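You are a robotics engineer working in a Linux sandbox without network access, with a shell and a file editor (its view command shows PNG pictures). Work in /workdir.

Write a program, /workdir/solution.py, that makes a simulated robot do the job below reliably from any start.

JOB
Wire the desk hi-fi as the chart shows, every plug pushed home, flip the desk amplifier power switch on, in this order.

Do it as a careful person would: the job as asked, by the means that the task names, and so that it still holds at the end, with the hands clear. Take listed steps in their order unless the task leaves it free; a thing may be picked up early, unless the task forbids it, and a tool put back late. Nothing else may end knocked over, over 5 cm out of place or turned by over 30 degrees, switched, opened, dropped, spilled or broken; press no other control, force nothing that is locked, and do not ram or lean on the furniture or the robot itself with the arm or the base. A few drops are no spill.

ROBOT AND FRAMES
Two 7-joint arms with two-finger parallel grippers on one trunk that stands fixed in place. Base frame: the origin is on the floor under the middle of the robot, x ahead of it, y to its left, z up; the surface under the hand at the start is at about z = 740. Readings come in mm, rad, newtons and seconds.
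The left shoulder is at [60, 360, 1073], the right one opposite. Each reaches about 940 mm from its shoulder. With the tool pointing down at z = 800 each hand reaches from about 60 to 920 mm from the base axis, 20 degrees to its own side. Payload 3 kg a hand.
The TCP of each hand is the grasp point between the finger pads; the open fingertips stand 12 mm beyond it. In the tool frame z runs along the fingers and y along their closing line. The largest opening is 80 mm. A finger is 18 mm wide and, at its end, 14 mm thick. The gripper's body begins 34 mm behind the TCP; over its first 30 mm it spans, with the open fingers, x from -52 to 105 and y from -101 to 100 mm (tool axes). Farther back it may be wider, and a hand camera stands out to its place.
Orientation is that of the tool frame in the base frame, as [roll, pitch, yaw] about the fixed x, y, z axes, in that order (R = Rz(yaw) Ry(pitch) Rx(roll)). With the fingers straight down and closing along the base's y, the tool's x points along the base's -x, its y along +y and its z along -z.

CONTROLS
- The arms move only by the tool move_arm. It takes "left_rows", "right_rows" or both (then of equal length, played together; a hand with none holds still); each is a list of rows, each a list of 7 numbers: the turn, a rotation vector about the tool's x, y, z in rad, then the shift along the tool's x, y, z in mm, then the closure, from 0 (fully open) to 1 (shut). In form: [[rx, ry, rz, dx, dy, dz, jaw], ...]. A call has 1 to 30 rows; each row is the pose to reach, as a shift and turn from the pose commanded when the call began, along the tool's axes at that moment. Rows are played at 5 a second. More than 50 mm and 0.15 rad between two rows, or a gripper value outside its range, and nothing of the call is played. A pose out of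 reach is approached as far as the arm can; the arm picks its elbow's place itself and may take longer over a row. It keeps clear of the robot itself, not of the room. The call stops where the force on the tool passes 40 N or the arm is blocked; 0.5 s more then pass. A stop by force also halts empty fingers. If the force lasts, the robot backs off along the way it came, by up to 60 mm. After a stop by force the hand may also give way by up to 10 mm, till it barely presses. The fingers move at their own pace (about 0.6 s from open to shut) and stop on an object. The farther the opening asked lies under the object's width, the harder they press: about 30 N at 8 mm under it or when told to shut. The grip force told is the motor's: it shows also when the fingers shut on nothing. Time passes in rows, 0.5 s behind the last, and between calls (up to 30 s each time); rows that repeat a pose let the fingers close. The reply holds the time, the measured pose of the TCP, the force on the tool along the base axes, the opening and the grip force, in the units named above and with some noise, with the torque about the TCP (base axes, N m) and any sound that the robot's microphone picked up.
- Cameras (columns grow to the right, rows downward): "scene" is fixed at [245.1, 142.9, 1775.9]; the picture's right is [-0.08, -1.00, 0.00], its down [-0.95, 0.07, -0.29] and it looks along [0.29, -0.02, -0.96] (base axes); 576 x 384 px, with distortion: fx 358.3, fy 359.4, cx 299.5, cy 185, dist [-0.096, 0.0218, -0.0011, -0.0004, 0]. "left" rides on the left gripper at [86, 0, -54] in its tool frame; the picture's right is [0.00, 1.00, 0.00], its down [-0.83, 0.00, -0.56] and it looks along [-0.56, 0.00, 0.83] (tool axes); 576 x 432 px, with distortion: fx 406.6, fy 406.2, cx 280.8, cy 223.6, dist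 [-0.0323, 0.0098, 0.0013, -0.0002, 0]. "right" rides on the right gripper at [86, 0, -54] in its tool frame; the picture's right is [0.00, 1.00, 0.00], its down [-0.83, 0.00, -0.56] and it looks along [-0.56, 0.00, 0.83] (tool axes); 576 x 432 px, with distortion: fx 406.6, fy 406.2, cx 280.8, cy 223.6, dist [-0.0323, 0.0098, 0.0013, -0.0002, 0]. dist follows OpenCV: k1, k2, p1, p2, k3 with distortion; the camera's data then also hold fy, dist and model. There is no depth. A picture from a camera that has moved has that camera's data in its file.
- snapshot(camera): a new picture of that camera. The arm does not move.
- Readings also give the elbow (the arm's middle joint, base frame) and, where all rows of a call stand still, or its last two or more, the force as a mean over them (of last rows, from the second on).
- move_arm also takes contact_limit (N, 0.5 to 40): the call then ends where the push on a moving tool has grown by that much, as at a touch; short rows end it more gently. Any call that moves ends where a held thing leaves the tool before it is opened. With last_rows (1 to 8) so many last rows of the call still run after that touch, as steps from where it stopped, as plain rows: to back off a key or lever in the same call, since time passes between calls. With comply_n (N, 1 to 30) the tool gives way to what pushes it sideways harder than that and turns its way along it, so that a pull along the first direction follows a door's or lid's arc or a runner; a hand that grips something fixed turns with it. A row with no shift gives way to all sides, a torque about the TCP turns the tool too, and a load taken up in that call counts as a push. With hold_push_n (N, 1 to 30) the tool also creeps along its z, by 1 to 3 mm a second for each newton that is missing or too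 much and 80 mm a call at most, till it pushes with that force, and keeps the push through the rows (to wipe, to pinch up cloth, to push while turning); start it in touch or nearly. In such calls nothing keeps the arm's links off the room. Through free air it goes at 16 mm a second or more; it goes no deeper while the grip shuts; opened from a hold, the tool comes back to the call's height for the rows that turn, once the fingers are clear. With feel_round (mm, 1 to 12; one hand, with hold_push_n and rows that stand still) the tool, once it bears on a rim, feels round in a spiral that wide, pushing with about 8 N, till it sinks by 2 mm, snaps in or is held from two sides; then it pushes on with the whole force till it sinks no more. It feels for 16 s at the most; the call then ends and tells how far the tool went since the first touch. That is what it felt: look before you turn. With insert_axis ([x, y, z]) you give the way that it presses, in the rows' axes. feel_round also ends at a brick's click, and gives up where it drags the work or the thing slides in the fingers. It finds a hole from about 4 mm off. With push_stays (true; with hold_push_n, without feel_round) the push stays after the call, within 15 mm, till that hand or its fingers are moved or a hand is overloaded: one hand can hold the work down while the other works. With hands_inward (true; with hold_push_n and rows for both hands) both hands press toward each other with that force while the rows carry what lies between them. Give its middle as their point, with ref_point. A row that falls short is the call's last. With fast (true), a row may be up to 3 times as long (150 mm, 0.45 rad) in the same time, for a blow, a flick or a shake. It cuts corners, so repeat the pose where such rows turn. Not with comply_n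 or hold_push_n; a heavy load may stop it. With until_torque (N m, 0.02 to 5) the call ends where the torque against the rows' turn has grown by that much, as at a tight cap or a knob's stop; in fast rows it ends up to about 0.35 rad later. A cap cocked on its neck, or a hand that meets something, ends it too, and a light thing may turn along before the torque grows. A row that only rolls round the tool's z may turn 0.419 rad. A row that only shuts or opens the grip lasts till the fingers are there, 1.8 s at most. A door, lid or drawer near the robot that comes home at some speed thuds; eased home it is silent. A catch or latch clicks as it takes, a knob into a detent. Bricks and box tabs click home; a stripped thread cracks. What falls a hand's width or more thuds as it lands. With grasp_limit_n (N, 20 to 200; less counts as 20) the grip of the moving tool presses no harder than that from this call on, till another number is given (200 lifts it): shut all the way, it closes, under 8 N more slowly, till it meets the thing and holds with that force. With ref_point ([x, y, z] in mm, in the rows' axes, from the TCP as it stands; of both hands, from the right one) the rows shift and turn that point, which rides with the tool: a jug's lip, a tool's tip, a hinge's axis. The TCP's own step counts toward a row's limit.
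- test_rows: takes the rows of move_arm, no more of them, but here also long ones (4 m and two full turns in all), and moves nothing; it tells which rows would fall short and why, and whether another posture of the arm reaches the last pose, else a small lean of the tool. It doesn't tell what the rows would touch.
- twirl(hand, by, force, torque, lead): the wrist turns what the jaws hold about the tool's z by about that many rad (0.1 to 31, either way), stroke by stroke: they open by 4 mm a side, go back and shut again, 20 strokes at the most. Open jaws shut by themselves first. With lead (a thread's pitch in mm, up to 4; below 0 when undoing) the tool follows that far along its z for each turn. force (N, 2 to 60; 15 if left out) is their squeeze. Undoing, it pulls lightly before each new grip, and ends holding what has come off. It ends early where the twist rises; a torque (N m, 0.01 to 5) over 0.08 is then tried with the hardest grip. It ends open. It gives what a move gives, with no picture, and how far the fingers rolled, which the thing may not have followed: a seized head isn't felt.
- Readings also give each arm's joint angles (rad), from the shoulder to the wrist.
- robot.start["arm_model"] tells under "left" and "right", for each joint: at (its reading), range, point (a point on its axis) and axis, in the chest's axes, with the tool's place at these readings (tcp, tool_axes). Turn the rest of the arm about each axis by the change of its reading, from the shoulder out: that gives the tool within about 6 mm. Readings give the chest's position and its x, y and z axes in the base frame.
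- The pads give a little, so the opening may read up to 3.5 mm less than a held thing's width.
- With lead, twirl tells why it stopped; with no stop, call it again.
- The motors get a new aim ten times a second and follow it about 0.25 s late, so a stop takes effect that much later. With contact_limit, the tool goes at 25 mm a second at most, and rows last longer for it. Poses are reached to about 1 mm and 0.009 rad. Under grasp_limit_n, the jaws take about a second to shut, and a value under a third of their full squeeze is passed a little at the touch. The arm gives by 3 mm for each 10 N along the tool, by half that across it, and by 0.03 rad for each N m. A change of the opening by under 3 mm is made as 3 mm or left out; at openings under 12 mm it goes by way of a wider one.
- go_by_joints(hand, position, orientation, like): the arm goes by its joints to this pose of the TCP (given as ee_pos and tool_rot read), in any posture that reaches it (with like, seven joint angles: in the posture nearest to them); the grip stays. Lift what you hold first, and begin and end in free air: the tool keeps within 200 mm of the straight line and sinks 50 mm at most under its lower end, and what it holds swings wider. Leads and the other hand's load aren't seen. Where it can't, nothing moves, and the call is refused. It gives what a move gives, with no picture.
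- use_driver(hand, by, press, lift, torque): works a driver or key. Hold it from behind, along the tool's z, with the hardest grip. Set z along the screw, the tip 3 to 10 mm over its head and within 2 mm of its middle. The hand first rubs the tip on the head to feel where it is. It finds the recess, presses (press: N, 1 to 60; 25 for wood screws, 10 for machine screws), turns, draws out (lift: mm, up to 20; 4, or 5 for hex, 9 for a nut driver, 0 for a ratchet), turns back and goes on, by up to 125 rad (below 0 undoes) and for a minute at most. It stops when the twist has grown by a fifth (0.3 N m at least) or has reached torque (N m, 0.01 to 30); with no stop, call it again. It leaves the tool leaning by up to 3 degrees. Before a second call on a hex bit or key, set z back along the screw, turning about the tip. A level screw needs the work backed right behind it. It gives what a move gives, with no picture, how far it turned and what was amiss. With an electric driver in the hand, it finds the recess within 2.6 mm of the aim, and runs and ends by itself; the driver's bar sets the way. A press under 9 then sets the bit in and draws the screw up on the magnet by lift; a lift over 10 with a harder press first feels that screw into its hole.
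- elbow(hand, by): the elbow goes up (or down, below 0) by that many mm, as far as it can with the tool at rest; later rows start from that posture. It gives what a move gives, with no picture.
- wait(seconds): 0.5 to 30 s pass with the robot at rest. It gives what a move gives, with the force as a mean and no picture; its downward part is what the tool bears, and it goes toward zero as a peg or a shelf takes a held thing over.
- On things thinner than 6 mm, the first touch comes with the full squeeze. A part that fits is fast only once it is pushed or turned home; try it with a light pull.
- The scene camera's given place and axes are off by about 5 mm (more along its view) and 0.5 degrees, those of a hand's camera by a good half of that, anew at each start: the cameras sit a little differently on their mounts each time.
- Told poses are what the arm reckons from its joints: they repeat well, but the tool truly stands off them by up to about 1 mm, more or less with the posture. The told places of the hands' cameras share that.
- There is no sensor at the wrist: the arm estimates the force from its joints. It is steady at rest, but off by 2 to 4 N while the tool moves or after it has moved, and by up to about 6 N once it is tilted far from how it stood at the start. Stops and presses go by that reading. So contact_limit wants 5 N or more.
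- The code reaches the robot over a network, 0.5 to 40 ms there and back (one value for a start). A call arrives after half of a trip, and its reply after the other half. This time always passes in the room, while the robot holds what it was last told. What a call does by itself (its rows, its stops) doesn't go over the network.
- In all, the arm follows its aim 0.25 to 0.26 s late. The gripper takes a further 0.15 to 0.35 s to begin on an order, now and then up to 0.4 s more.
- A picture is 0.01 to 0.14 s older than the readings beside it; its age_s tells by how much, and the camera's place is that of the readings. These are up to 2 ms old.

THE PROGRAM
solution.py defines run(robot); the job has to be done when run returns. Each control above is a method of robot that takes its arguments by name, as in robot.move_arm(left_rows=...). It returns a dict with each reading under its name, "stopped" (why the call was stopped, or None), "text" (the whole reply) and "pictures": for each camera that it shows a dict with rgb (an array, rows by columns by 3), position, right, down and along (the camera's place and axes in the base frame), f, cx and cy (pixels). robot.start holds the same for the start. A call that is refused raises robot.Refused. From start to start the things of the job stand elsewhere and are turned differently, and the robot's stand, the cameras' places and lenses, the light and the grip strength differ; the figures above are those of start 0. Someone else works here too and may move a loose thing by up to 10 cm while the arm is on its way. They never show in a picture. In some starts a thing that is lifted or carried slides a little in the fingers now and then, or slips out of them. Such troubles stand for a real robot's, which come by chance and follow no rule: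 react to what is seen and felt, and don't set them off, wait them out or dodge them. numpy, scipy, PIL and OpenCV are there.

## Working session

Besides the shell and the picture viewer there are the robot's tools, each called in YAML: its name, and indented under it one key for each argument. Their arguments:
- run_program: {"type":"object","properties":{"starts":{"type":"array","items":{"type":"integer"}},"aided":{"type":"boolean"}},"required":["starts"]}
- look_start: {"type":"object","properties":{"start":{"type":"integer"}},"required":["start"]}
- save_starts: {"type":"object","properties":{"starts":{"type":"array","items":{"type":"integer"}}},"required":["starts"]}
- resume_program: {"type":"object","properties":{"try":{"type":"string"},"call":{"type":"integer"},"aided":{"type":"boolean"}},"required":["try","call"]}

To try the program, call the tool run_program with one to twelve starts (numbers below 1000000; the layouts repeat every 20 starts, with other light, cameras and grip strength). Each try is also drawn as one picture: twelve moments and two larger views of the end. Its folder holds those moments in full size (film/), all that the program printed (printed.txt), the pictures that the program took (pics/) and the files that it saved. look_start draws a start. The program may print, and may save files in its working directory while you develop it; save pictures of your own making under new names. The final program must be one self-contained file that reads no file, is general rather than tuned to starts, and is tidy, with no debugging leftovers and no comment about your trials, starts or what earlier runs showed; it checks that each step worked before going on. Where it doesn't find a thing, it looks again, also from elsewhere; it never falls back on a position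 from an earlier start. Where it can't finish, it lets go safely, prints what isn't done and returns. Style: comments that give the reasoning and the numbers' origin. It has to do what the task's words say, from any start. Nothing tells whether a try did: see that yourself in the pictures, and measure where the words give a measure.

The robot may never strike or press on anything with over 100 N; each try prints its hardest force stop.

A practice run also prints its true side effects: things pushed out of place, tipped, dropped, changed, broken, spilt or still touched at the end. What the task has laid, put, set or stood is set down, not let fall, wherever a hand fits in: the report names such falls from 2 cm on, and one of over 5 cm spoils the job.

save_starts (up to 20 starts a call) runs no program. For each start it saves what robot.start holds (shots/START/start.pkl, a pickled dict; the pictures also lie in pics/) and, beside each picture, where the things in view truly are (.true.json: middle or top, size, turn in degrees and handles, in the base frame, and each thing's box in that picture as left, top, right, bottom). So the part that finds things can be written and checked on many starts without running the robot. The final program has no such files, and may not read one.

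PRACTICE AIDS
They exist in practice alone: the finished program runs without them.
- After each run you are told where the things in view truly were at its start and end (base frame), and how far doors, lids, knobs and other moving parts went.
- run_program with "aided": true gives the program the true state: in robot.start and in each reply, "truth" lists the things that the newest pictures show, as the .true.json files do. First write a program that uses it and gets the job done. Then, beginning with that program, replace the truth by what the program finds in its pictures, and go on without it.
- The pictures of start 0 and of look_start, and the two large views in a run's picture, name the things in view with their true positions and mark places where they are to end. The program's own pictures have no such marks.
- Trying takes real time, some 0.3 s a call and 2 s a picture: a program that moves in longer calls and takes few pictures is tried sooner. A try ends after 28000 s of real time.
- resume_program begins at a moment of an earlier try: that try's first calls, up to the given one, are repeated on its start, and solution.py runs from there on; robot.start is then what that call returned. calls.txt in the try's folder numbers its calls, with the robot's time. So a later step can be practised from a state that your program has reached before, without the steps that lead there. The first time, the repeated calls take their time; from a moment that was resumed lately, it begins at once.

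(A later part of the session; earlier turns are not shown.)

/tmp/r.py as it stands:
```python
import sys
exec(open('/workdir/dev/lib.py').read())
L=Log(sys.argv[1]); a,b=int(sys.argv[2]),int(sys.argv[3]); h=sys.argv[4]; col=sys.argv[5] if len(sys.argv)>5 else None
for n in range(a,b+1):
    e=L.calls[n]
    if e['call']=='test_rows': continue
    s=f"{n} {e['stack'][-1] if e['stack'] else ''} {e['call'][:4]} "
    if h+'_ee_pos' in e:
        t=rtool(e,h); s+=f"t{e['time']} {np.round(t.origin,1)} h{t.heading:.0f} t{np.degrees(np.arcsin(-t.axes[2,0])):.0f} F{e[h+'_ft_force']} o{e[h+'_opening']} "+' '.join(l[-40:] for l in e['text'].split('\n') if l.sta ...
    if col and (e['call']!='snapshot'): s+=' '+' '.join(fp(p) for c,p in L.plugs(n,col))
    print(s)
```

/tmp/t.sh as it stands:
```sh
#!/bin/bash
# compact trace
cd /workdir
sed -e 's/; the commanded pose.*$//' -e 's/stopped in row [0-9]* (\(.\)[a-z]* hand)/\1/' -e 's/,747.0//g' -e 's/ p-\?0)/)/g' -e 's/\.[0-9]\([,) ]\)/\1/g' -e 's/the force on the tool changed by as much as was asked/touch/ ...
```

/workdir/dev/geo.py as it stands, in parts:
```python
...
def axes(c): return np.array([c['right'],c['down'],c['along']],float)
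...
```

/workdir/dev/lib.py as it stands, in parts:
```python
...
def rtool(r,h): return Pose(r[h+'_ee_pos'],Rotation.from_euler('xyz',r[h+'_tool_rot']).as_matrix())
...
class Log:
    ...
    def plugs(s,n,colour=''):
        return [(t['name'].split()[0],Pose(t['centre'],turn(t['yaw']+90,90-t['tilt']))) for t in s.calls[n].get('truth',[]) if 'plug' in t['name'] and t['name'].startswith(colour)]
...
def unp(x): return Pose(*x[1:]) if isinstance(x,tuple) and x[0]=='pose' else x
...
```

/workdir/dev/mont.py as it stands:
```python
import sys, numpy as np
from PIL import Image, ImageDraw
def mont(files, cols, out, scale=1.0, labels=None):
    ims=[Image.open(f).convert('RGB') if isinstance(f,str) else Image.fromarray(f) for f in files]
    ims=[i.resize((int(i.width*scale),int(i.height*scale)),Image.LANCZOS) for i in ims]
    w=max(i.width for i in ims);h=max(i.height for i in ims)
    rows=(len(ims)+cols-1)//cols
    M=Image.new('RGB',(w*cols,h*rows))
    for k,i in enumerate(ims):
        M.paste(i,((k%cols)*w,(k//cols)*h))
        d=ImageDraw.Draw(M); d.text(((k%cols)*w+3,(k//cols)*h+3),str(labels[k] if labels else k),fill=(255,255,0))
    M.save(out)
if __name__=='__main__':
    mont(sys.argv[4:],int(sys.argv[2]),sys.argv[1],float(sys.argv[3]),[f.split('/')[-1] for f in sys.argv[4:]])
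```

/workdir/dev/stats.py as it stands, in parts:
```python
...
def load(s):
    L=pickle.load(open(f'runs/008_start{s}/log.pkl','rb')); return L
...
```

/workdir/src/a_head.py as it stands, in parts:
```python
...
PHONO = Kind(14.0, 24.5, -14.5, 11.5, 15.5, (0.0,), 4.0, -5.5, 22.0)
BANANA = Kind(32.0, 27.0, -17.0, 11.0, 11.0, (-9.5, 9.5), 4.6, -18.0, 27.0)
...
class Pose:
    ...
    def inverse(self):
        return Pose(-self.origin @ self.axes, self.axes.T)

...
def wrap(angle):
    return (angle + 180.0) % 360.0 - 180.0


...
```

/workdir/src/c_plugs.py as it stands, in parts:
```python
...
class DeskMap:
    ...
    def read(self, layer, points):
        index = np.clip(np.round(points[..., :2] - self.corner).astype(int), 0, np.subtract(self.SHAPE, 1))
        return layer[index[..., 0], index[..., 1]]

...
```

```bash
cd /workdir; /tmp/t.sh 012_start0; /tmp/t.sh 012_start4
```

```text
#23 CG white P(588,157 h37) amplifier -> G(c6 P(583,155,755 h27 p22) o34 F) | #26 take -> [P(-1,0,10 h0 p-22) True] | #33 mh -> P(-1,0,10 h0 p-22) | #39 ['feel_in'] l: it sank and bears again or is held from two sides | #35 feel_in -> True | #41 out 1.1 | 
#46 CG white P(528,210 h56) converter -> G(c0 P(525,206,755 h56 p22) o30 F) | #49 take -> [P(-1,-0,9 h-0 p-22) True] | #56 mh -> P(-1,-0,9 h-0 p-22) | push [6 10 16 18 21 25 28 25 28 19] False | #58 feel_in -> False | #72 ['insert'] l: touch | #74 out 1.8 | push [0 3 8 11 13 13 8] True | #76 press_home white converter 1 -> True | #88 out 0.3 | 
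#93 CG orange P(602,315 h21) converter -> G(c1 P(597,313,755 h21 p22) o30 F) | #96 take -> [P(-1,-0,10 h-0 p-22) True] | #103 mh -> P(-1,-0,10 h-0 p-22) | #109 ['feel_in'] l: it sank and bears again or is held from two sides | push [1 5 8 13 16 18 17 19 18 10] True | #105 feel_in -> True | #120 out 1.9 | 
#125 CG orange P(542,364 h45) player -> G(c0 P(538,360,755 h45 p22) o30 F) | #128 take -> [P(-2,-0,9 h-0 p-21) True] | #135 mh -> P(-2,-0,9 h-0 p-22) | push [10 13 16 16 16 10] True | #137 feel_in -> True | #148 out -0.2 | 
#153 CG red P(535,17 h34) converter -> G(c0 P(530,13,755 h34 p22) o30 F) | #156 take -> [P(-1,-0,10 h-0 p-22) True] | #163 mh -> P(-1,-0,10 h-0 p-22) | push [-1 3 6 10 12 14 13 13 14 8] True | #165 feel_in -> True | #179 out 2.8 | 
#184 CG red P(541,4 h-46) amplifier -> G(c3 P(537,8,755 h-46 p22) o30 F) | #187 take -> [P(-1,-0,10 h-0 p-22) True] | #194 mh -> P(-1,-0,10 h-0 p-21) | #200 ['feel_in'] l: it sank and bears again or is held from two sides | push [1 4 10 12 17 20 19 19 14] True | #196 feel_in -> True | #210 out 0.3 | 
#216 CG green P(543,-120 h-10) amplifier -> G(c5 P(528,-117,755 h-10 p27) o48 F) | #219 take -> [P(-10,0,14 h0 p-27) True] | #226 mh -> P(-10,0,14 h0 p-27) | push [-3 -2 6 6 6 8 12 14 17 20 13] False | #228 feel_in -> False | #243 ['insert'] r: touch | #245 out 1.8 | push [0 3 8 11 16 19 22 22 25 14] True | #247 press_home green amplifier 1 -> True | #262 out 0.0 | 
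#268 CG blue P(470,464 h1) left speaker -> G(c8 P(452,464,755 h1 p27) o48 F) | #271 take -> [P(-12,0,16 h0 p-27) True] | #278 mh -> P(-12,0,16 h0 p-27) | push [-2 0 -1 3 3 8 9 12 14 15 15 9] True | #280 feel_in -> True | #296 out 0.4 | 
#302 CG blue P(434,-98 h-13) amplifier -> G(c7 P(425,-96,755 h-23 p27) o52 F cov) | #305 take -> [P(-4,-0,12 h-0 p-27) True] | #312 mh -> P(-4,-0,12 h-0 p-28) | push [-4 -1 4 5 6 7 5] True | #314 feel_in -> True | #325 out -0.3 | 
#333 CG green P(526,-240 h-28) right speaker -> G(c7 P(510,-232,755 h-29 p27) o48 F) | #336 take -> [P(-11,-0,15 h-0 p-27) True] | #343 mh -> P(-11,-0,15 h-0 p-27) | push [1 4 4 6 5 8 11 12 15 12] False | #358 ['feel_in'] r: it sank and bears again or is held from two sides | push [0 6 8 14 17 13 9] True | #345 feel_in -> True | #366 out 0.4 | #369 out 1.0 | #371 out -0.5 | #373 out 2.1 | #375 out 3.7 | #377 out 2.2 | #379 out 3.6 | #381 out 2.9 | #384 out -0.2 | #386 out -0.1 | #388 out 0.6 | #390 lamp_is_lit  -> False | #403 ['push'] None ['heard: click'] | push [0 0 1 1 1 2 4 2 3 2 2] True | #405 lamp_is_lit  -> True | #390 flip_switch  -> None | 

#22 CG white P(478,55 h19) amplifier -> G(c0 P(473,53,755 h19 p22) o30 F) | #25 take -> [P(-1,-0,9 h-0 p-22) True] | #32 mh -> P(-2,-0,9 h-0 p-23) | push [7 12 14 13 13 11] True | #34 feel_in -> True | #45 out 3.2 | 
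#51 CG white P(451,118 h73) converter -> G(c0 P(450,113,755 h73 p22) o30 F) | #54 take -> [P(-1,0,10 h0 p-22) True] | #61 mh -> P(-1,0,10 h0 p-23) | #67 ['feel_in'] l: it sank and bears again or is held from two sides | #63 feel_in -> True | #69 out 5.2 | push [0 5 8 14 16 16 19 21 25 27 28 28 28 19] False | #71 press_home white converter 5 -> True | #90 out 3.1 | 
#95 CG orange P(497,184 h10) converter -> G(c0 P(492,183,755 h10 p22) o30 F) | #98 take -> [P(-1,0,10 h0 p-22) True] | #105 mh -> P(-1,0,10 h0 p-22) | push [-2 1 4 7 8 8 6] True | #107 feel_in -> True | #118 out 2.2 | 
#123 CG orange P(479,272 h52) player -> G(c0 P(475,268,755 h52 p22) o30 F) | #126 take -> [P(-1,-0,10 h-0 p-23) True] | #133 mh -> P(-1,-0,9 h-0 p-24) | push [9 14 13 12 8] True | #135 feel_in -> True | #145 out -0.5 | 
#150 CG red P(446,-56 h29) converter -> G(c0 P(441,-58,755 h29 p22) o30 F) | #153 take -> [P(-2,0,10 h0 p-22) True] | #160 mh -> P(-2,0,10 h0 p-23) | push [9 12 16 19 22 19 21 14] True | #162 feel_in -> True | #175 out -1.0 | 
#190 CG red P(486,-107 h-51) amplifier -> G(c3 P(482,-102,755 h-51 p22) o30 F) | #193 take -> [P(-2,-0,10 h-0 p-22) True] | #200 mh -> P(-2,-0,10 h-0 p-23) | #206 ['feel_in'] r: it sank and bears again or is held from two sides | push [2 4 10 12 13 13 8] True | #202 feel_in -> True | #214 out 2.6 | 
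#220 CG blue P(477,353 h2) left speaker -> G(c8 P(459,352,755 h2 p27) o48 F) | #223 take !! the left hand fell short of its aim | 
#236 CG blue P(499,-211 h2) amplifier -> G(c3 P(490,-212,755 h2 p27) o48 F) | #239 take -> [P(-3,0,11 h0 p-27) True] | #250 mh -> P(-3,0,11 h0 p-27) | push [1 4 8 10 13 13 12 12 9] True | #252 feel_in -> True | #265 out 0.0 | 
#270 CG green P(498,-276 h-7) amplifier -> G(c0 P(489,-274,755 h-7 p27) o48 F) | #273 take -> [P(-4,-0,12 h-0 p-27) True] | #284 mh -> P(-4,-0,11 h-0 p-24) | push [2 3 5 5 7 8 11 14 16 16 10] False | #300 ['feel_in'] None ['the right tool went since the first touch: [1 -0 0.3]' 'heard: snap'] | #286 feel_in -> True | #302 out 1.4 | 
#307 CG green P(488,-389 h-37) right speaker -> G(c7 P(474,-378,755 h-37 p27) o48 F) | #310 take -> [P(-12,-0,16 h-0 p-27) True] | #321 mh -> P(-12,-0,16 h-0 p-32) | #327 ['feel_in'] r: it sank and bears again or is held from two sides | push [1 4 9 9 9 6] True | #323 feel_in -> True | #334 out 1.2 | 
#341 CG blue P(477,353 h2) left speaker -> G(c12 P(459,350,755 h12 p27) o51 F) | #344 take !! the left hand fell short of its aim | 
#356 CG blue P(476,352 h2) left speaker -> G(c12 P(458,353,755 h-8 p27) o51 F) | #359 take -> [P(-11,0,16 h0 p-27) True] | #366 mh -> P(-12,0,15 h0 p-24) | #368 set_down P(459,353,756 h-8 p27) -> None | 
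#380 CG blue P(480,351 h-11) left speaker -> G(c8 P(462,354,755 h-11 p27) o48 F) | 
#381 CG blue P(480,351 h-11) left speaker -> G(c8 P(462,354,755 h-11 p27) o48 F) | #388 set_down P(448,401,754 h-1 p5) -> None | #382 drag . blue P(480,351 h-11) left speaker -> True | 
#397 CG blue P(491,402 h3) left speaker -> G(c8 P(473,401,755 h3 p27) o48 F) | #400 take -> [P(-11,-0,16 h-0 p-27) True] | #407 mh -> P(-12,-0,16 h-0 p-26) | #413 ['feel_in'] l: it sank and bears again or is held from two sides | push [1 3 10 13 17 18 16 17 12] True | #409 feel_in -> True | #423 out -0.9 | #425 out -1.3 | #427 out -3.0 | #429 out 0.0 | #431 out 0.1 | #433 out -2.2 | #437 out 2.3 | #439 out 3.2 | #441 out 0.2 | #443 out 1.3 | #445 out 0.3 | #447 lamp_is_lit  -> False | #461 ['push'] None ['heard: click'] | push [0 -1 -1 0 0 0 2 4 7 4 0 -1] True | #463 lamp_is_lit  -> True | #447 flip_switch  -> None | 
```

View /workdir/runs/012_start4/film.png

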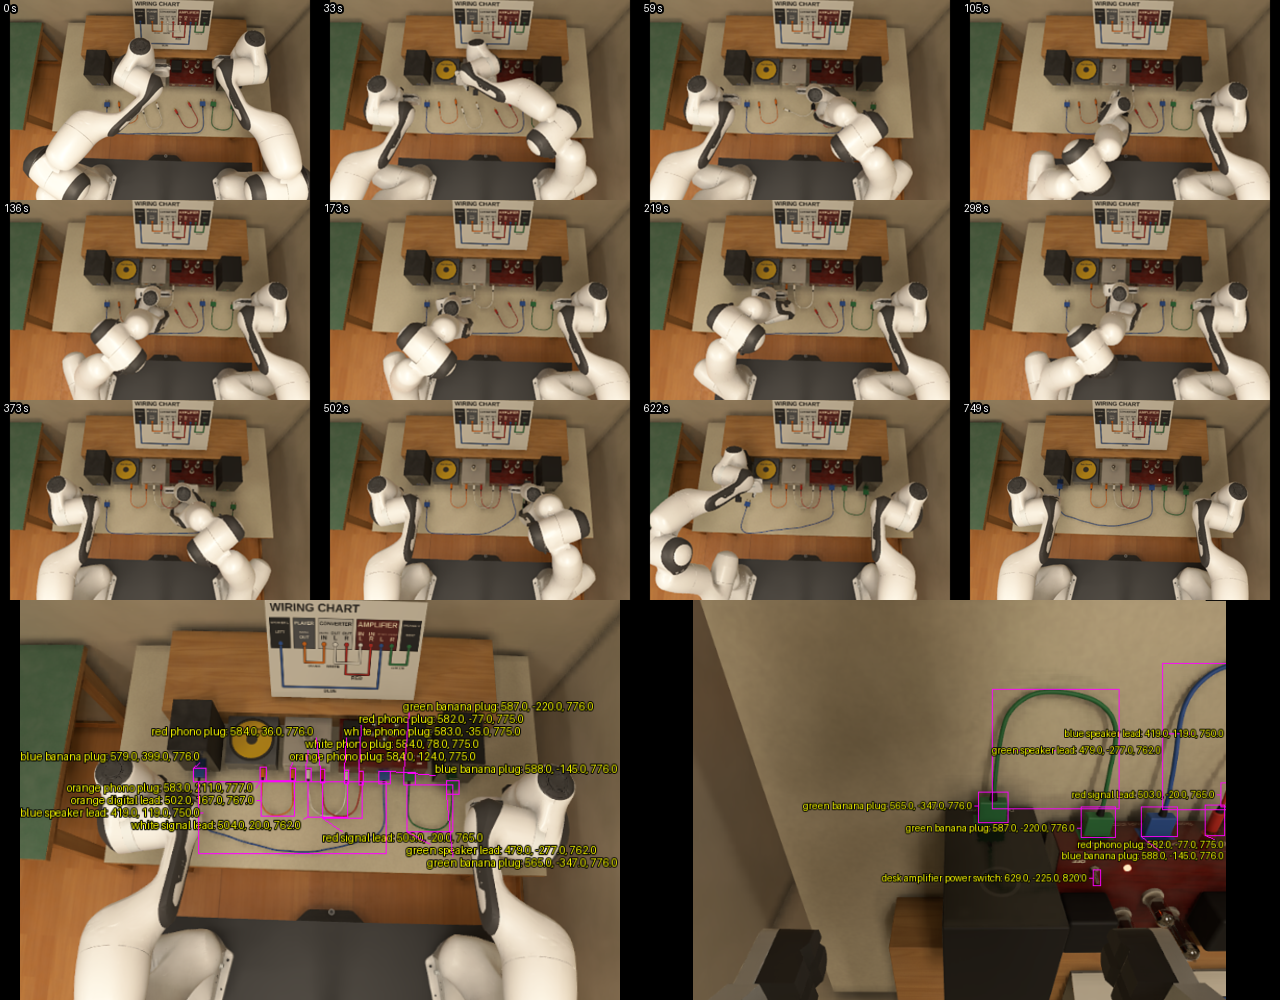

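```bash
cd /workdir && python3 /tmp/r.py 012_start0 58 88 left white | cut -c1-200; python3 /tmp/r.py 012_start0 228 260 right green | cut -c1-170
```

```text
58 measure_hold snap 
59 feel_in move t97.0 [597.2 175.2 784.3] h-0 t22 F[-1.3, -0.8, -0.9] o12.4  (604.0,175.0,776.0 h-0 p-0) (632.0,65.0,776.0 h-0 p1)
60 feel_in move t98.1 [610.8 176.3 784.3] h-0 t22 F[-0.4, -1.3, -0.4] o12.4  (617.0,177.0,775.0 h-0 p-0) (632.0,65.0,776.0 h-0 p1)
61 feel_in move t101.1 [620.4 175.9 784.8] h0 t22 F[-0.9, -2.3, 0.2] o12.4  (627.0,176.0,776.0 h-0 p-0) (632.0,65.0,776.0 h-0 p-0)
62 feel_in move t118.2 [625.3 174.5 788.1] h1 t21 F[-6.8, 4.1, -9.0] o12.5  since the first touch: [4.3, -1.4, 3.2] (630.0,175.0,778.0 h2 p6) (632.0,65.0,776.0 h-1 p-1)
63 push move t119.2 [625.4 174.5 788.2] h0 t21 F[-10.7, 4.2, -7.3] o12.5  (630.0,175.0,778.0 h2 p6) (632.0,65.0,776.0 h-1 p-1)
64 push move t120.1 [625.4 174.5 788.3] h1 t21 F[-16.2, 4.7, -5.7] o12.5  (630.0,175.0,778.0 h3 p7) (632.0,65.0,776.0 h-1 p-1)
65 push move t121.0 [625.5 174.4 788.4] h1 t21 F[-18.8, 5.1, -5.1] o12.5  (630.0,175.0,779.0 h3 p7) (632.0,65.0,776.0 h-1 p-1)
66 push move t122.0 [626.3 174.5 788.3] h1 t21 F[-21.8, 5.2, -5.4] o12.5  (631.0,175.0,779.0 h3 p7) (632.0,65.0,776.0 h-1 p-1)
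67 push move t123.0 [626.3 174.5 788.3] h1 t21 F[-25.1, 6.0, -4.4] o12.5  (631.0,175.0,779.0 h3 p7) (632.0,65.0,776.0 h-1 p-1)
68 push move t123.9 [626.3 174.4 788.3] h1 t21 F[-28.0, 6.6, -3.7] o12.5  (631.0,175.0,779.0 h3 p7) (632.0,65.0,776.0 h-1 p-1)
69 push move t124.8 [628.1 174.7 788.2] h1 t21 F[-25.6, 5.8, -4.3] o12.5  (631.0,175.0,778.0 h3 p6) (632.0,65.0,776.0 h-1 p-1)
70 push move t125.7 [628.1 174.6 788.2] h1 t21 F[-28.5, 6.4, -3.8] o12.5  (631.0,175.0,778.0 h3 p6) (632.0,65.0,776.0 h-1 p-1)
71 push move t126.7 [628.1 174.7 788.2] h1 t21 F[-19.9, 4.9, -5.7] o12.5  (631.0,175.0,778.0 h3 p6) (632.0,65.0,776.0 h-1 p-1)
72 insert move t128.0 [627.8 174.5 788.1] h1 t22 F[-1.9, -1.5, -0.2] o12.5  (631.0,175.0,778.0 h3 p6) (632.0,65.0,776.0 h-1 p-1)
73 let_go move t129.5 [627.8 174.5 788.2] h1 t22 F[-0.6, -1.3, -0.1] o25.4  (631.0,175.0,777.0 h2 p3) (632.0,65.0,776.0 h-1 p-1)
74 let_go move t131.1 [624.  174.2 818.6] h1 t22 F[-0.5, -1.8, -0.6] o25.4  (631.0,175.0,777.0 h2 p3) (632.0,65.0,776.0 h-1 p-1)
75 look_at_socket move t132.4 [586.8 176.7 835.9] h0 t8 F[-0.1, -0.1, -0.9] o79.8  (631.0,175.0,777.0 h2 p3) (632.0,65.0,776.0 h-1 p-1)
76 look_at_socket snap 
77 press_home move t134.3 [601.3 175.5 812.6] h0 t22 F[-0.3, -1.8, -0.3] o23.9  (631.0,175.0,777.0 h2 p3) (632.0,65.0,776.0 h-1 p-1)
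78 press_home move t135.2 [600.7 176.  799.1] h0 t22 F[-1.2, -1.1, 0.1] o23.9  (631.0,175.0,777.0 h2 p3) (632.0,65.0,776.0 h-1 p-1)
79 press_home move t137.0 [601.4 176.3 782.1] h0 t22 F[-0.9, -0.9, 0.2] o23.9  (631.0,175.0,777.0 h2 p3) (632.0,65.0,776.0 h-1 p-1)
80 press_home move t138.7 [601.3 176.4 782. ] h0 t22 F[-1.0, -0.8, 1.0] o5.9  (631.0,176.0,777.0 h-0 p2) (632.0,65.0,776.0 h-1 p-1)
81 push move t139.6 [601.3 176.3 782. ] h0 t22 F[-4.2, -0.8, 1.4] o5.9  (631.0,176.0,777.0 h-0 p2) (632.0,65.0,776.0 h-1 p-1)
82 push move t140.5 [601.3 175.8 781.2] h0 t22 F[-9.0, 0.1, 1.4] o5.9  (631.0,176.0,776.0 h-0 p1) (632.0,65.0,776.0 h-1 p-1)
83 push move t141.4 [601.3 175.9 781.2] h0 t22 F[-11.6, -0.9, 0.8] o5.9  (631.0,176.0,776.0 h-0 p1) (632.0,65.0,776.0 h-1 p-1)
84 push move t142.4 [602.3 175.9 781.2] h0 t22 F[-14.0, -1.0, 1.0] o5.9  (632.0,176.0,776.0 h-0 p1) (632.0,65.0,776.0 h-1 p-1)
85 push move t143.3 [603.9 176.1 781.1] h0 t22 F[-13.9, -1.1, 1.3] o5.9 heard: snap (634.0,176.0,776.0 h-0 p1) (632.0,65.0,776.0 h-1 p-1)
86 push move t144.2 [603.9 176.1 781. ] h-0 t22 F[-8.5, -2.4, 0.4] o5.9  (634.0,176.0,776.0 h-0 p1) (632.0,65.0,776.0 h-1 p-1)
87 let_go move t146.4 [603.9 176.2 781. ] h-0 t22 F[-0.6, -1.6, 0.4] o19.0  (634.0,176.0,776.0 h-0 p1) (632.0,65.0,776.0 h-1 p-1)
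88 let_go move t147.9 [602.5 176.2 811.8] h-0 t22 F[0.3, -0.9, 0.1] o19.0  (634.0,176.0,776.0 h-0 p1) (632.0,65.0,776.0 h-1 p-1)
228 measure_hold snap 
229 feel_in move t379.6 [ 584.2 -120.9  785.9] h-0 t27 F[-1.7, 0.8, 0.3] o31.2  (600.0,-121.0,778.0 h-0 p-0) (524.0,-238.0,747.0 h-13 p0)
230 feel_in move t380.7 [ 597.  -119.7  783.8] h0 t27 F[-1.7, 0.1, -0.6] o31.2  (613.0,-120.0,775.0 h-0 p-0) (525.0,-239.0,747.0 h-17 p0)
231 feel_in move t385.0 [ 611.3 -119.7  784.1] h0 t27 F[1.6, 0.2, -2.8] o31.2  (627.0,-120.0,776.0 h-0 p-0) (526.0,-240.0,747.0 h-23 p0)
232 push move t385.9 [ 611.4 -119.7  784.1] h0 t27 F[0.0, 0.6, -2.6] o31.2  (627.0,-120.0,776.0 h-0 p-0) (526.0,-240.0,747.0 h-23 p0)
233 push move t386.8 [ 612.6 -119.7  784.2] h0 t27 F[-7.7, -0.8, 1.8] o31.2  (629.0,-120.0,776.0 h-0 p-0) (526.0,-240.0,747.0 h-23 p0)
234 push move t387.8 [ 613.6 -119.8  784.2] h0 t27 F[-7.3, -0.3, 2.0] o31.2  (630.0,-120.0,776.0 h-0 p-0) (526.0,-240.0,747.0 h-24 p0)
235 push move t388.7 [ 614.8 -119.8  784.1] h0 t27 F[-8.0, 0.1, 2.0] o31.2  (631.0,-120.0,776.0 h-0 p-0) (526.0,-240.0,747.0 h-24 p0)
236 push move t389.6 [ 615.5 -119.5  784. ] h0 t27 F[-9.8, -0.3, 2.3] o31.2  (631.0,-120.0,776.0 h-0 p-0) (527.0,-240.0,747.0 h-25 p0)
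237 push move t390.5 [ 616.1 -119.6  784. ] h0 t27 F[-13.4, -0.6, 2.3] o31.2  (632.0,-120.0,776.0 h-0 p-0) (527.0,-240.0,747.0 h-25 p0)
238 push move t391.5 [ 616.8 -119.7  784. ] h0 t27 F[-16.0, -0.7, 2.6] o31.2  (633.0,-120.0,776.0 h-0 p-0) (527.0,-240.0,747.0 h-25 p0)
239 push move t392.4 [ 617.3 -119.6  784.1] h0 t27 F[-18.7, -2.3, 2.8] o31.2  (633.0,-120.0,776.0 h-0 p-0) (527.0,-240.0,747.0 h-26 p0)
240 push move t393.3 [ 617.8 -119.7  784.1] h0 t27 F[-21.7, -1.3, 3.1] o31.2  (634.0,-120.0,776.0 h-0 p-0) (527.0,-240.0,747.0 h-26 p0)
241 push move t394.2 [ 617.8 -119.7  784. ] h0 t27 F[-14.3, -0.6, 1.6] o31.2  (634.0,-120.0,776.0 h-0 p-0) (527.0,-240.0,747.0 h-26 p0)
242 feel_in move t411.0 [ 619.7 -119.7  784.7] h-0 t25 F[-5.9, -3.9, -10.9] o31.2 t since the first touch: [2.0, 0.0, 0.7] (635.0,-120.0,776.0 h-0 p1) (527.0,-241.0,747.0
243 insert move t412.1 [ 619.6 -119.6  785. ] h-0 t25 F[-0.8, 0.5, 0.8] o31.2  (635.0,-120.0,776.0 h-0 p1) (527.0,-241.0,747.0 h-27 p0)
244 let_go move t413.9 [ 619.7 -119.6  785. ] h-0 t25 F[-0.4, 0.4, 0.2] o44.2  (635.0,-120.0,776.0 h-1 p0) (527.0,-241.0,747.0 h-27 p0)
245 let_go move t415.4 [ 615.6 -119.8  815.2] h-0 t25 F[0.2, 0.3, -0.8] o44.2  (635.0,-120.0,776.0 h-1 p0) (527.0,-241.0,747.0 h-27 p0)
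246 look_at_socket move t416.9 [ 585.4 -119.6  836.4] h-0 t8 F[0.1, 1.3, -0.9] o80.0  (635.0,-120.0,776.0 h-1 p0) (527.0,-241.0,747.0 h-27 p0)
247 look_at_socket snap 
248 press_home move t418.5 [ 601.2 -120.   811.4] h0 t27 F[-0.5, 1.1, 1.4] o24.2  (635.0,-120.0,776.0 h-1 p0) (527.0,-241.0,747.0 h-27 p0)
249 press_home move t419.5 [ 602.2 -120.9  800.7] h-0 t27 F[-1.5, 2.2, 1.0] o24.2  (635.0,-120.0,776.0 h-1 p0) (527.0,-241.0,747.0 h-27 p0)
250 press_home move t421.2 [ 601.9 -118.8  780.7] h-0 t27 F[-0.4, 0.0, -0.1] o24.2  (635.0,-120.0,776.0 h-1 p0) (527.0,-241.0,747.0 h-27 p0)
251 press_home move t422.9 [ 602.  -119.   780.6] h-0 t27 F[-0.3, -0.4, -0.3] o7.1  (635.0,-120.0,776.0 h-1 p0) (527.0,-241.0,747.0 h-28 p0)
252 push move t423.8 [ 602.  -119.   780.6] h-0 t27 F[-3.1, -0.7, -0.1] o7.1  (635.0,-120.0,776.0 h-1 p0) (527.0,-241.0,747.0 h-28 p0)
253 push move t424.8 [ 602.  -119.   780.6] h0 t27 F[-7.9, -1.0, -0.2] o7.1  (635.0,-120.0,776.0 h-1 p0) (527.0,-241.0,747.0 h-28 p0)
254 push move t425.7 [ 602.  -118.9  780.1] h0 t27 F[-11.1, -1.1, 0.4] o7.1  (635.0,-120.0,776.0 h-1 p0) (527.0,-241.0,747.0 h-28 p0)
255 push move t426.6 [ 602.  -118.9  780. ] h0 t27 F[-16.7, -1.4, 0.9] o7.0  (635.0,-120.0,776.0 h-1 p-1) (527.0,-241.0,747.0 h-28 p0)
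256 push move t427.5 [ 602.  -118.9  780. ] h0 t27 F[-19.5, -1.4, 1.4] o7.0  (635.0,-120.0,776.0 h-1 p-1) (527.0,-241.0,747.0 h-28 p0)
257 push move t428.4 [ 602.1 -118.8  779.9] h0 t27 F[-22.8, -3.5, 2.0] o7.0  (635.0,-119.0,776.0 h-1 p-1) (527.0,-241.0,747.0 h-28 p0)
258 push move t429.4 [ 603.7 -118.9  779.8] h0 t27 F[-22.6, -1.2, 1.1] o7.1  (636.0,-119.0,776.0 h-2 p-1) (527.0,-241.0,747.0 h-28 p0)
259 push move t430.3 [ 605.1 -119.2  779.7] h0 t26 F[-25.2, -2.4, 1.9] o7.2 heard: snap (638.0,-120.0,776.0 h-1 p-1) (527.0,-241.0,747.0 h-28 p0)
260 push move t431.2 [ 605.1 -119.1  780. ] h0 t27 F[-14.5, -1.5, 0.7] o7.2  (638.0,-120.0,776.0 h-1 p0) (527.0,-241.0,747.0 h-28 p0)
```

```bash
cd /workdir && cat > /tmp/j.py <<'E'
import sys
exec(open('/workdir/dev/lib.py').read())
L=Log(sys.argv[1]); a,b=int(sys.argv[2]),int(sys.argv[3]); h=sys.argv[4]
for n in range(a,b+1):
    e=L.calls[n]
    if h+'_ee_pos' not in e: continue
    t=rtool(e,h); print(n,e['stack'][-1:],e['call'],np.round(t.origin,1),f"h{t.heading:.0f} t{np.degrees(np.arcsin(-t.axes[2,0])):.0f}",e[h+'_joint angles'],e[h+'_elbow'],[l[-70:] for l in e['text'].split('\n') if l.startswith(('heard','the ','row')) or 'reach' in l])
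E
python3 /tmp/j.py 012_start4 219 234 left;python3 /tmp/j.py 012_start4 238 250 right; python3 /tmp/j.py 012_start4 355 372 left; python3 -c "
exec(open('/workdir/dev/lib.py').read())
L=Log('012_start4')
for j in L.calls[0]['arm_model']['left']['joints'] if 'joints' in L.calls[0]['arm_model']['left'] else [L.calls[0]['arm_model']['left']]: print(j)"
```

```text
219 ['look_down'] move_arm [511.9 352.1 969. ] h-0 t-28 [-0.239, 0.136, 0.262, 2.133, -0.024, 1.365, 0.037] [184.0, 368.0, 1375.0] []
222 ['look_at_socket'] move_arm [525.8 398.2 837.1] h0 t8 [-0.279, 0.213, 0.171, 2.592, -0.122, 0.201, 0.007] [205.1, 387.0, 1365.1] []
224 ['take'] move_arm [459.1 353.4 808.6] h2 t27 [0.202, 0.346, -0.182, 2.901, -0.054, -0.571, 0.129] [242.0, 338.0, 1343.2] []
226 ['take'] move_arm [459.2 353.4 808.7] h2 t27 [0.202, 0.344, -0.182, 2.901, -0.054, -0.571, 0.129] [242.0, 338.0, 1343.2] []
227 ['take'] elbow [459.2 353.4 808.7] h2 t27 [0.202, 0.344, -0.182, 2.901, -0.054, -0.571, 0.129] [242.0, 338.0, 1343.2] ['left hand out of reach, approached as far as the arm can: row 1']
228 ['take'] elbow [459.2 353.4 808.7] h2 t27 [0.202, 0.344, -0.182, 2.901, -0.054, -0.571, 0.129] [242.0, 338.0, 1343.2] ['left hand out of reach, approached as far as the arm can: row 1']
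229 ['take'] elbow [459.2 353.4 808.7] h2 t27 [0.202, 0.344, -0.182, 2.901, -0.054, -0.571, 0.129] [242.0, 338.0, 1343.2] ['left hand out of reach, approached as far as the arm can: row 1']
230 ['take'] elbow [459.2 353.4 808.7] h2 t27 [0.202, 0.344, -0.182, 2.901, -0.054, -0.571, 0.129] [242.0, 338.0, 1343.2] ['left hand out of reach, approached as far as the arm can: row 1']
231 ['take'] move_arm [459.3 352.  803.4] h2 t27 [0.154, 0.361, -0.115, 2.892, -0.005, -0.574, 0.094] [248.0, 341.0, 1339.9] ['oint 6 at its end (1 is at the shoulder); short by 4.0 mm and 0.0 rad)']
232 ['get_clear'] move_arm [444.9 352.6 828. ] h2 t27 [0.171, 0.232, -0.129, 2.967, 0.016, -0.52, 0.072] [212.0, 344.1, 1362.0] []
233 ['wire_next'] move_arm [ 400.6  390.1 1080.5] h-0 t0 [-0.353, -0.684, 0.239, 2.663, 0.164, 1.152, -0.234] [-63.1, 293.9, 1367.9] []
238 ['look_at_socket'] move_arm [ 535.  -145.7  837.7] h0 t8 [0.883, 0.344, -0.41, 2.405, 0.239, 0.304, 0.272] [198.0, -243.9, 1344.9] []
240 ['take'] move_arm [ 490.1 -212.   808. ] h2 t27 [0.782, 0.405, -0.325, 2.731, 0.209, -0.407, 0.262] [217.9, -239.9, 1333.0] []
242 ['take'] move_arm [ 490.2 -212.   808.1] h2 t27 [0.782, 0.405, -0.326, 2.731, 0.211, -0.405, 0.262] [217.9, -239.9, 1333.0] []
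243 ['take'] elbow [ 489.7 -212.5  807.5] h2 t27 [1.293, 0.66, -1.038, 2.658, -0.798, -0.504, 1.271] [190.0, -161.2, 1297.1] []
244 ['take'] elbow [ 489.8 -212.7  807.6] h2 t27 [1.353, 0.749, -1.115, 2.627, -0.92, -0.565, 1.431] [184.9, -140.0, 1280.1] ['right hand out of reach, approached as far as the arm can: row 1']
245 ['take'] elbow [ 489.8 -212.8  807.6] h2 t27 [1.351, 0.747, -1.115, 2.627, -0.92, -0.565, 1.431] [184.9, -140.0, 1280.1] ['right hand out of reach, approached as far as the arm can: row 1']
246 ['take'] elbow [ 489.8 -212.8  807.6] h2 t27 [1.351, 0.747, -1.115, 2.627, -0.92, -0.565, 1.431] [184.9, -140.0, 1280.1] ['right hand out of reach, approached as far as the arm can: row 1']
247 ['take'] move_arm [ 490.4 -211.4  773.9] h2 t27 [1.218, 0.763, -0.915, 2.63, -0.658, -0.571, 1.206] [208.9, -142.9, 1267.1] []
248 ['take'] move_arm [ 490.4 -212.4  755.5] h2 t27 [1.1, 0.75, -0.756, 2.634, -0.461, -0.569, 1.009] [228.1, -154.0, 1263.0] []
249 ['take'] move_arm [ 490.4 -212.3  755.5] h2 t27 [1.101, 0.75, -0.757, 2.634, -0.461, -0.569, 1.011] [228.1, -154.0, 1263.0] []
250 ['lift'] move_arm [ 489.8 -212.3  808.4] h2 t27 [1.171, 0.534, -0.862, 2.709, -0.501, -0.433, 0.939] [198.1, -194.0, 1318.1] []
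355 ['look_down'] move_arm [512.9 353.3 969.8] h0 t-28 [1.175, 0.379, -1.234, 2.114, 0.302, 1.422, -0.25] [187.0, 258.8, 1356.9] []
358 ['look_at_socket'] move_arm [527.2 401.1 836.1] h-3 t8 [2.147, -0.337, -2.365, 2.541, -0.726, 0.286, 0.37] [195.9, 463.1, 1352.0] []
360 ['take'] move_arm [458.7 353.9 808.1] h-8 t27 [2.035, -0.438, -2.279, 2.564, -2.492, 0.182, 1.972] [198.0, 495.0, 1335.9] []
362 ['take'] move_arm [458.8 353.7 808.1] h-8 t27 [2.035, -0.438, -2.281, 2.564, -2.491, 0.18, 1.97] [198.0, 495.0, 1335.9] []
363 ['take'] move_arm [459.5 353.4 773.7] h-8 t27 [1.97, -0.628, -2.267, 2.56, -2.503, 0.328, 1.85] [207.0, 546.0, 1297.9] []
364 ['take'] move_arm [459.7 353.2 756.1] h-8 t27 [1.852, -0.799, -2.22, 2.566, -2.452, 0.442, 1.653] [196.0, 593.1, 1256.9] []
365 ['take'] move_arm [459.6 353.2 756.1] h-8 t27 [1.852, -0.799, -2.22, 2.566, -2.454, 0.442, 1.655] [196.0, 593.1, 1256.9] []
366 ['lift'] move_arm [460.1 353.4 807.4] h-8 t27 [1.716, -0.66, -2.059, 2.634, -2.272, 0.363, 1.552] [164.9, 571.0, 1299.1] []
367 ['measure_hold'] move_arm [488.5 396.7 820.4] h-1 t-12 [1.862, -0.611, -2.025, 2.426, -0.829, 0.848, 0.48] [191.9, 540.9, 1310.9] []
369 ['set_down'] move_arm [459.2 353.2 786.3] h-8 t27 [1.834, -0.668, -2.168, 2.594, -2.393, 0.353, 1.681] [186.0, 567.1, 1292.1] []
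370 ['set_down'] move_arm [459.4 353.4 775.3] h-8 t27 [1.824, -0.733, -2.175, 2.59, -2.398, 0.407, 1.641] [187.1, 580.9, 1277.0] []
371 ['set_down'] move_arm [459.8 353.4 757. ] h-8 t27 [1.796, -0.846, -2.19, 2.576, -2.426, 0.473, 1.581] [186.2, 606.0, 1247.1] []
372 ['set_down'] move_arm [459.9 353.5 756.9] h-8 t27 [1.798, -0.846, -2.19, 2.576, -2.426, 0.473, 1.581] [186.2, 606.0, 1247.1] []
{'at': [0.4222, -0.12915, 0.10838, 1.95983, 0.01012, 1.31214, 0.52342], 'range': [[-2.86234, 2.86234], [-1.72788, 1.72788], [-2.86234, 2.86234], [0.10472, 3.03687], [-2.86234, 2.86234], [-0.57596, 3.12414], [-3.64774, 2.07694]], 'point': [[60.0, 360.0, 0.0], [60.0, 360.0, 0.0], [22.9, 376.7, 313.4], [93.4, 335.2, 323.9], [432.1, 137.3, 304.8], [432.1, 137.3, 304.8], [508.2, 93.5, 197.6]], 'axis': [[0.0, 0.0, -1.0], [0.4098, 0.9122, 0.0], [0.1176, -0.0528, -0.9917], [0.5052, 0.8629, 0.0139], [-0.8357, 0.4851, 0.2575], [0.503, 0.8643, 0.0042], [-0.0005, -0.0046, 1.0]], 'slides': [False, False, False, False, False, False, False], 'tcp': [508.2, 93.9, 97.6], 'tool_axes': [[-1.0, 0.0036, -0.0005], [0.0036, 1.0, 0.0046], [0.0005, 0.0046, -1.0]]}
```

```bash
cd /workdir && cat > /tmp/ins.py <<'E'
import sys
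exec(open('/workdir/dev/lib.py').read())
for r in sorted(glob.glob('runs/'+sys.argv[1]+'*')):
    L=Log(r[5:]); ev=[e for e in L.events if e['event']=='feel_in']
    for e in ev:
        home=unp(e['args'][1]); inward=e['args'][2]; h=e['side']; n1=e['n']
        n=n1
        while not ('feel_in' in L.calls[n]['stack'] and L.calls[n]['args'].get('contact_limit',9)<9): n-=1
        kd=BANANA if e['args'][0][0]>20 else PHONO
        def near(n,o,col=''): return min(((c,p) for c,p in L.plugs(n,col)),key=lambda cp:np.linalg.norm(cp[1].origin-o),default=(None,None))
        t=rtool(L.calls[n],h); col,p0=near(n,t.origin+[8,0,-8])
        if p0 is None: continue
        m=n
        while m<len(L.calls)-1 and 'snap' not in L.calls[m]['text'].split('heard:')[-1][:20]: m+=1
        _,ts=near(m,p0.origin,col)
        d=ts.inverse()(p0([kd.reach,0,0]))
        fr=any('feel_round' in L.calls[k]['args'] for k in range(n,n1+1))
        print(r[9:],n,h[0],col[0],'OK' if e['out'] else 'NO','stop' if L.calls[n]['stopped'] else '    ',f"gap told {(home.origin-t.origin)@inward:.1f} true {(ts.origin-p0.origin)@inward:.1f} tip y{d[1]:+.1f} z{p0([kd.reach,0,0])[2]-776.3:+.1f} pitch {-np.degrees(np.arcsin(p0.axes[2,0])):+.0f}",'feel' if fr else '')
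E
python3 /tmp/ins.py 012
```

```text
start0 38 l w OK stop gap told 7.2 true 4.0 tip y+0.0 z-0.3 pitch -0 feel
start0 61 l w NO stop gap told 7.8 true 7.0 tip y+0.0 z-0.3 pitch -0 feel
start0 108 l o OK stop gap told 7.3 true 6.0 tip y-3.0 z-0.3 pitch -0 feel
start0 140 l o OK stop gap told 7.8 true 7.0 tip y-1.4 z-0.3 pitch +0 feel
start0 168 l r OK stop gap told 5.8 true 5.0 tip y-0.1 z-0.3 pitch +0 
start0 199 l r OK stop gap told 7.8 true 7.0 tip y-0.1 z-0.7 pitch +1 feel
start0 231 r g NO stop gap told 9.8 true 11.0 tip y+0.3 z-0.3 pitch -0 feel
start0 283 l b OK stop gap told 9.5 true 9.0 tip y+0.3 z-0.3 pitch -0 
start0 317 r b OK stop gap told 4.0 true 4.0 tip y-0.1 z-0.3 pitch +0 
start0 348 r g OK stop gap told 10.4 true 10.0 tip y+0.0 z-0.3 pitch -0 feel
start4 37 r w OK stop gap told 7.2 true 6.0 tip y+0.3 z-0.3 pitch -0 feel
start4 66 l w OK stop gap told 6.8 true 4.0 tip y-2.6 z+0.1 pitch -1 feel
start4 110 l o OK stop gap told 5.0 true 4.0 tip y+0.0 z+0.1 pitch -1 
start4 138 l o OK stop gap told 6.5 true 6.0 tip y-1.3 z-0.0 pitch -3 feel
start4 165 l r OK stop gap told 7.4 true 6.0 tip y-1.6 z-0.4 pitch -2 feel
start4 205 r r OK stop gap told 6.7 true 5.0 tip y+0.3 z+0.1 pitch -1 feel
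start4 255 r b OK stop gap told 5.6 true 7.0 tip y-0.1 z-0.3 pitch +0 
start4 289 r g OK stop gap told 10.1 true 10.0 tip y+0.8 z-0.3 pitch +0 feel
start4 326 r g OK stop gap told 16.2 true 15.0 tip y-0.7 z+3.1 pitch -5 feel
start4 412 l b OK stop gap told 13.1 true 14.0 tip y-0.7 z-0.3 pitch +0 feel
```

```bash
cd /workdir && python3 /tmp/j.py 012_start4 338 353 left | cut -c1-150; python3 /tmp/j.py 012_start4 396 414 left | cut -c1-150; cat > /tmp/q6.py <<'E'
exec(open('/workdir/dev/lib.py').read())
R=[]
for r in glob.glob('runs/01[12]*')+glob.glob('runs/008*'):
    L=Log(r[5:])
    for e in L.calls:
        if e['stack'][-1:]==['take'] and e['call']=='move_arm':
            for h,s in (('left',1),('right',-1)):
                t=rtool(e,h)
                if t.origin[2]<760:
                    q=e[h+'_joint angles']; d=t.origin[:2]-[60,360*s]
                    R.append((round(q[5],2),round(q[4],1),round(np.linalg.norm(d)),round(np.degrees(np.arcsin(-t.axes[2,0]))),round(wrap(t.heading-np.degrees(np.arctan2(d[1],d[0])))),r[5:],h))
seen=set()
for x in sorted(R,key=lambda x:x[0]):
    k=x[2:]
    if k not in seen and (x[0]<-.3 or abs(x[1])>1.8): seen.add(k); print(x)
E
python3 /tmp/q6.py
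```

```text
338 ['wire_next'] go_by_joints [ 400.9  389.9 1080.2] h-0 t0 [-0.349, -0.682, 0.237, 2.663, 0.162, 1.15, -0.23] [-62.0, 294.9, 1368.9] []
340 ['look_down'] move_arm [512.  352.8 969. ] h0 t-28 [-0.361, 0.141, 0.382, 2.133, -0.037, 1.365, 0.049] [184.1, 374.0, 1375.1] []
343 ['look_at_socket'] move_arm [527.6 399.9 837.1] h-3 t8 [-0.358, 0.222, 0.239, 2.585, -0.138, 0.209, -0.042] [205.0, 392.8, 1364.0] []
345 ['take'] move_arm [459.6 351.2 807.9] h12 t27 [0.543, 0.37, -0.433, 2.897, 0.024, -0.538, 0.346] [235.9, 294.9, 1340.2] []
347 ['take'] move_arm [459.6 351.1 808.1] h12 t27 [0.543, 0.37, -0.433, 2.897, 0.026, -0.536, 0.346] [234.9, 294.9, 1341.0] []
348 ['take'] elbow [459.4 351.  807.9] h12 t27 [0.929, 0.511, -0.904, 2.875, -0.424, -0.567, 0.799] [231.0, 239.1, 1324.0] ['left hand out of reach, a
349 ['take'] elbow [459.4 351.1 808. ] h12 t27 [0.929, 0.51, -0.904, 2.875, -0.422, -0.567, 0.798] [231.0, 240.0, 1324.0] ['left hand out of reach, ap
350 ['take'] elbow [459.4 351.1 808. ] h12 t27 [0.929, 0.51, -0.904, 2.875, -0.422, -0.567, 0.798] [231.0, 240.0, 1324.0] ['left hand out of reach, ap
351 ['take'] elbow [459.4 351.1 808. ] h12 t27 [0.929, 0.51, -0.904, 2.875, -0.422, -0.567, 0.798] [231.0, 240.0, 1324.0] ['left hand out of reach, ap
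352 ['take'] move_arm [458.7 350.3 793.8] h12 t27 [0.545, 0.44, -0.429, 2.876, 0.003, -0.576, 0.396] [250.9, 284.9, 1327.1] ['int 6 at its end (1 is a
353 ['get_clear'] move_arm [444.7 349.8 827.8] h12 t27 [0.644, 0.265, -0.506, 2.962, 0.101, -0.494, 0.291] [206.0, 300.1, 1359.0] []
396 ['look_down'] move_arm [526.5 402.8 969.8] h0 t-28 [1.915, -0.485, -1.888, 2.053, -0.41, 1.473, 0.267] [191.1, 493.8, 1340.1] []
399 ['look_at_socket'] move_arm [526.3 398.6 836.7] h-1 t8 [2.028, -0.386, -2.251, 2.527, -0.859, 0.339, 0.504] [191.1, 481.9, 1346.1] []
401 ['take'] move_arm [472.5 402.  808.1] h3 t27 [2.007, -0.429, -2.34, 2.534, -2.423, 0.195, 1.997] [190.9, 501.0, 1336.1] []
403 ['take'] move_arm [472.7 402.  808.2] h3 t27 [2.009, -0.428, -2.342, 2.534, -2.419, 0.195, 1.995] [190.9, 501.1, 1337.0] []
404 ['take'] move_arm [474.4 401.  773.8] h3 t27 [1.925, -0.62, -2.3, 2.522, -2.431, 0.339, 1.892] [197.0, 552.9, 1297.9] []
405 ['take'] move_arm [474.4 400.2 756. ] h3 t27 [1.794, -0.791, -2.227, 2.534, -2.409, 0.471, 1.726] [181.0, 599.0, 1260.1] []
406 ['take'] move_arm [474.3 400.5 756. ] h3 t27 [1.794, -0.789, -2.229, 2.534, -2.41, 0.469, 1.721] [181.0, 599.0, 1260.1] []
407 ['lift'] move_arm [473.5 400.8 807.5] h3 t27 [1.665, -0.644, -2.077, 2.601, -2.239, 0.387, 1.625] [153.2, 573.9, 1302.1] []
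408 ['measure_hold'] move_arm [490.  397.2 819.7] h-2 t-12 [1.838, -0.651, -2.002, 2.417, -0.866, 0.874, 0.49] [190.2, 550.9, 1302.9] []
410 ['feel_in'] move_arm [522.4 400.3 785.4] h-2 t26 [1.902, -0.712, -2.258, 2.424, -2.164, 0.328, 1.503] [200.9, 571.9, 1278.2] []
411 ['feel_in'] move_arm [535.7 398.8 784.9] h-2 t27 [1.932, -0.731, -2.271, 2.388, -2.175, 0.328, 1.504] [207.9, 572.0, 1273.1] []
412 ['feel_in'] move_arm [547.5 399.2 785. ] h-2 t26 [1.957, -0.744, -2.281, 2.358, -2.117, 0.326, 1.463] [212.8, 572.1, 1268.9] []
413 ['feel_in'] move_arm [556.6 399.5 785.3] h-2 t26 [1.974, -0.752, -2.288, 2.337, -2.073, 0.328, 1.417] [216.9, 571.0, 1267.2] ['the left tool went 
414 ['push'] move_arm [556.6 399.5 785.4] h-2 t26 [1.974, -0.752, -2.288, 2.337, -2.07, 0.328, 1.415] [218.0, 571.1, 1267.0] []Traceback (most recent call last):
  File "/tmp/q6.py", line 4, in <module>
    L=Log(r[5:])
  File "<string>", line 23, in __init__
IndexError: list index out of range
```

```bash
cd /workdir && sed -i 's/^    L=Log(r\[5:\])/    try: L=Log(r[5:])\n    except Exception: continue/' /tmp/q6.py && python3 /tmp/q6.py; python3 - <<'E'
exec(open('/workdir/dev/lib.py').read())
for s in range(20):
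    T={}
    for f in glob.glob(f'/workdir/shots/{s}/pics/*.true.json')+glob.glob(f'/workdir/shots/{s}/*.true.json'):
        d=json.load(open(f)); d=d if isinstance(d,list) else d.get('things',d)
        for t in d:
            if 'banana' in t['name']: T[tuple(np.round(t['centre'][:2]))]=t['name'][0]
    print(s,[(c,int(p[0]),int(p[1]),int(np.hypot(p[0]-75,abs(p[1])-360))) for p,c in T.items()])
E
```

```text
(-0.57, -0.5, 455, 27, -17, '012_start4', 'right')
(-0.57, -0.2, 438, 27, -18, '012_start4', 'right')
(-0.57, -0.2, 437, 27, -18, '012_start4', 'right')
(-0.56, 0.4, 478, 27, -7, '011_start10', 'right')
(-0.55, -0.7, 414, 27, -35, '012_start4', 'right')
(-0.52, -0.3, 484, 27, 5, '011_start15', 'right')
(-0.52, 0.8, 508, 27, -16, '011_start10', 'left')
(-0.48, -0.0, 459, 27, -22, '011_start7', 'right')
(-0.4, -0.5, 479, 22, 1, '011_start4', 'right')
(-0.4, -0.5, 480, 22, 2, '011_start4', 'right')
(-0.38, 0.3, 547, 27, 5, '011_start13', 'left')
(-0.38, 0.4, 546, 27, 5, '011_start13', 'left')
(-0.37, 0.2, 516, 27, -21, '011_start10', 'right')
(-0.37, 0.2, 515, 27, -21, '011_start10', 'right')
(-0.36, -0.2, 498, 27, -28, '011_start15', 'right')
(-0.36, 0.2, 535, 27, -17, '011_start7', 'right')
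(-0.36, -0.2, 476, 22, 15, '011_start10', 'left')
(-0.35, 0.2, 440, 27, -39, '011_start7', 'right')
(-0.33, 0.4, 460, 27, -38, '011_start10', 'right')
(0.29, 2.5, 407, 27, -14, '012_start0', 'left')
(0.44, -2.5, 400, 27, -7, '012_start4', 'left')
(0.47, -2.4, 416, 27, -2, '012_start4', 'left')
(0.47, -2.4, 416, 27, -3, '012_start4', 'left')
(0.54, 2.3, 430, 27, -11, '011_start7', 'left')
0 [('b', 436, -99, 445), ('g', 544, -120, 526), ('g', 523, -239, 464)]
1 [('b', 469, 551, 437), ('b', 443, -13, 505), ('g', 436, -92, 449), ('g', 459, -210, 412)]
2 [('b', 674, 475, 609), ('b', 568, -80, 566), ('g', 665, -110, 640), ('g', 641, -228, 581)]
3 [('b', 575, 373, 500), ('b', 594, -191, 545), ('g', 485, -264, 421), ('g', 496, -383, 421)]
4 [('b', 478, 353, 403), ('b', 501, -211, 451), ('g', 500, -276, 433), ('g', 486, -395, 412)]
5 [('b', 522, 448, 455), ('b', 487, -115, 479), ('g', 525, -171, 488), ('g', 538, -290, 468)]
6 [('b', 574, 415, 502), ('b', 460, -156, 435), ('g', 623, -189, 574), ('g', 574, -299, 502)]
7 [('b', 507, 407, 434), ('b', 564, -155, 530), ('g', 512, -208, 462), ('g', 507, -328, 433)]
8 [('b', 529, 333, 454), ('b', 549, -230, 491), ('g', 628, -250, 563), ('g', 636, -370, 561)]
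9 [('b', 555, 479, 494), ('b', 644, -79, 634), ('g', 625, -200, 572), ('g', 671, -311, 598)]
10 [('b', 583, 402, 509), ('b', 477, -153, 452), ('g', 562, -214, 508), ('g', 553, -334, 478)]
11 [('b', 576, 513, 523), ('b', 519, -49, 542), ('g', 566, -139, 538), ('g', 511, -245, 450)]
12 [('b', 624, 368, 549), ('b', 525, -191, 480), ('g', 690, -217, 631), ('g', 663, -334, 588)]
13 [('b', 623, 404, 549), ('b', 720, -153, 677), ('g', 738, -218, 678), ('g', 718, -337, 643)]
14 [('b', 579, 474, 516), ('b', 611, -89, 600), ('g', 616, -154, 578), ('g', 659, -266, 591)]
15 [('b', 483, 435, 414), ('b', 446, -128, 437), ('g', 522, -188, 478), ('g', 574, -296, 503)]
16 [('b', 569, 557, 531), ('b', 528, -6, 574), ('g', 552, -127, 530), ('g', 524, -244, 463)]
17 [('b', 470, 404, 397), ('b', 602, -148, 568), ('g', 602, -243, 539), ('g', 578, -361, 503)]
18 [('b', 590, 471, 526), ('b', 487, -126, 473), ('g', 628, -166, 586), ('g', 636, -286, 565)]
19 [('b', 607, 363, 532), ('b', 533, -197, 486), ('g', 637, -262, 570), ('g', 570, -362, 495)]
```

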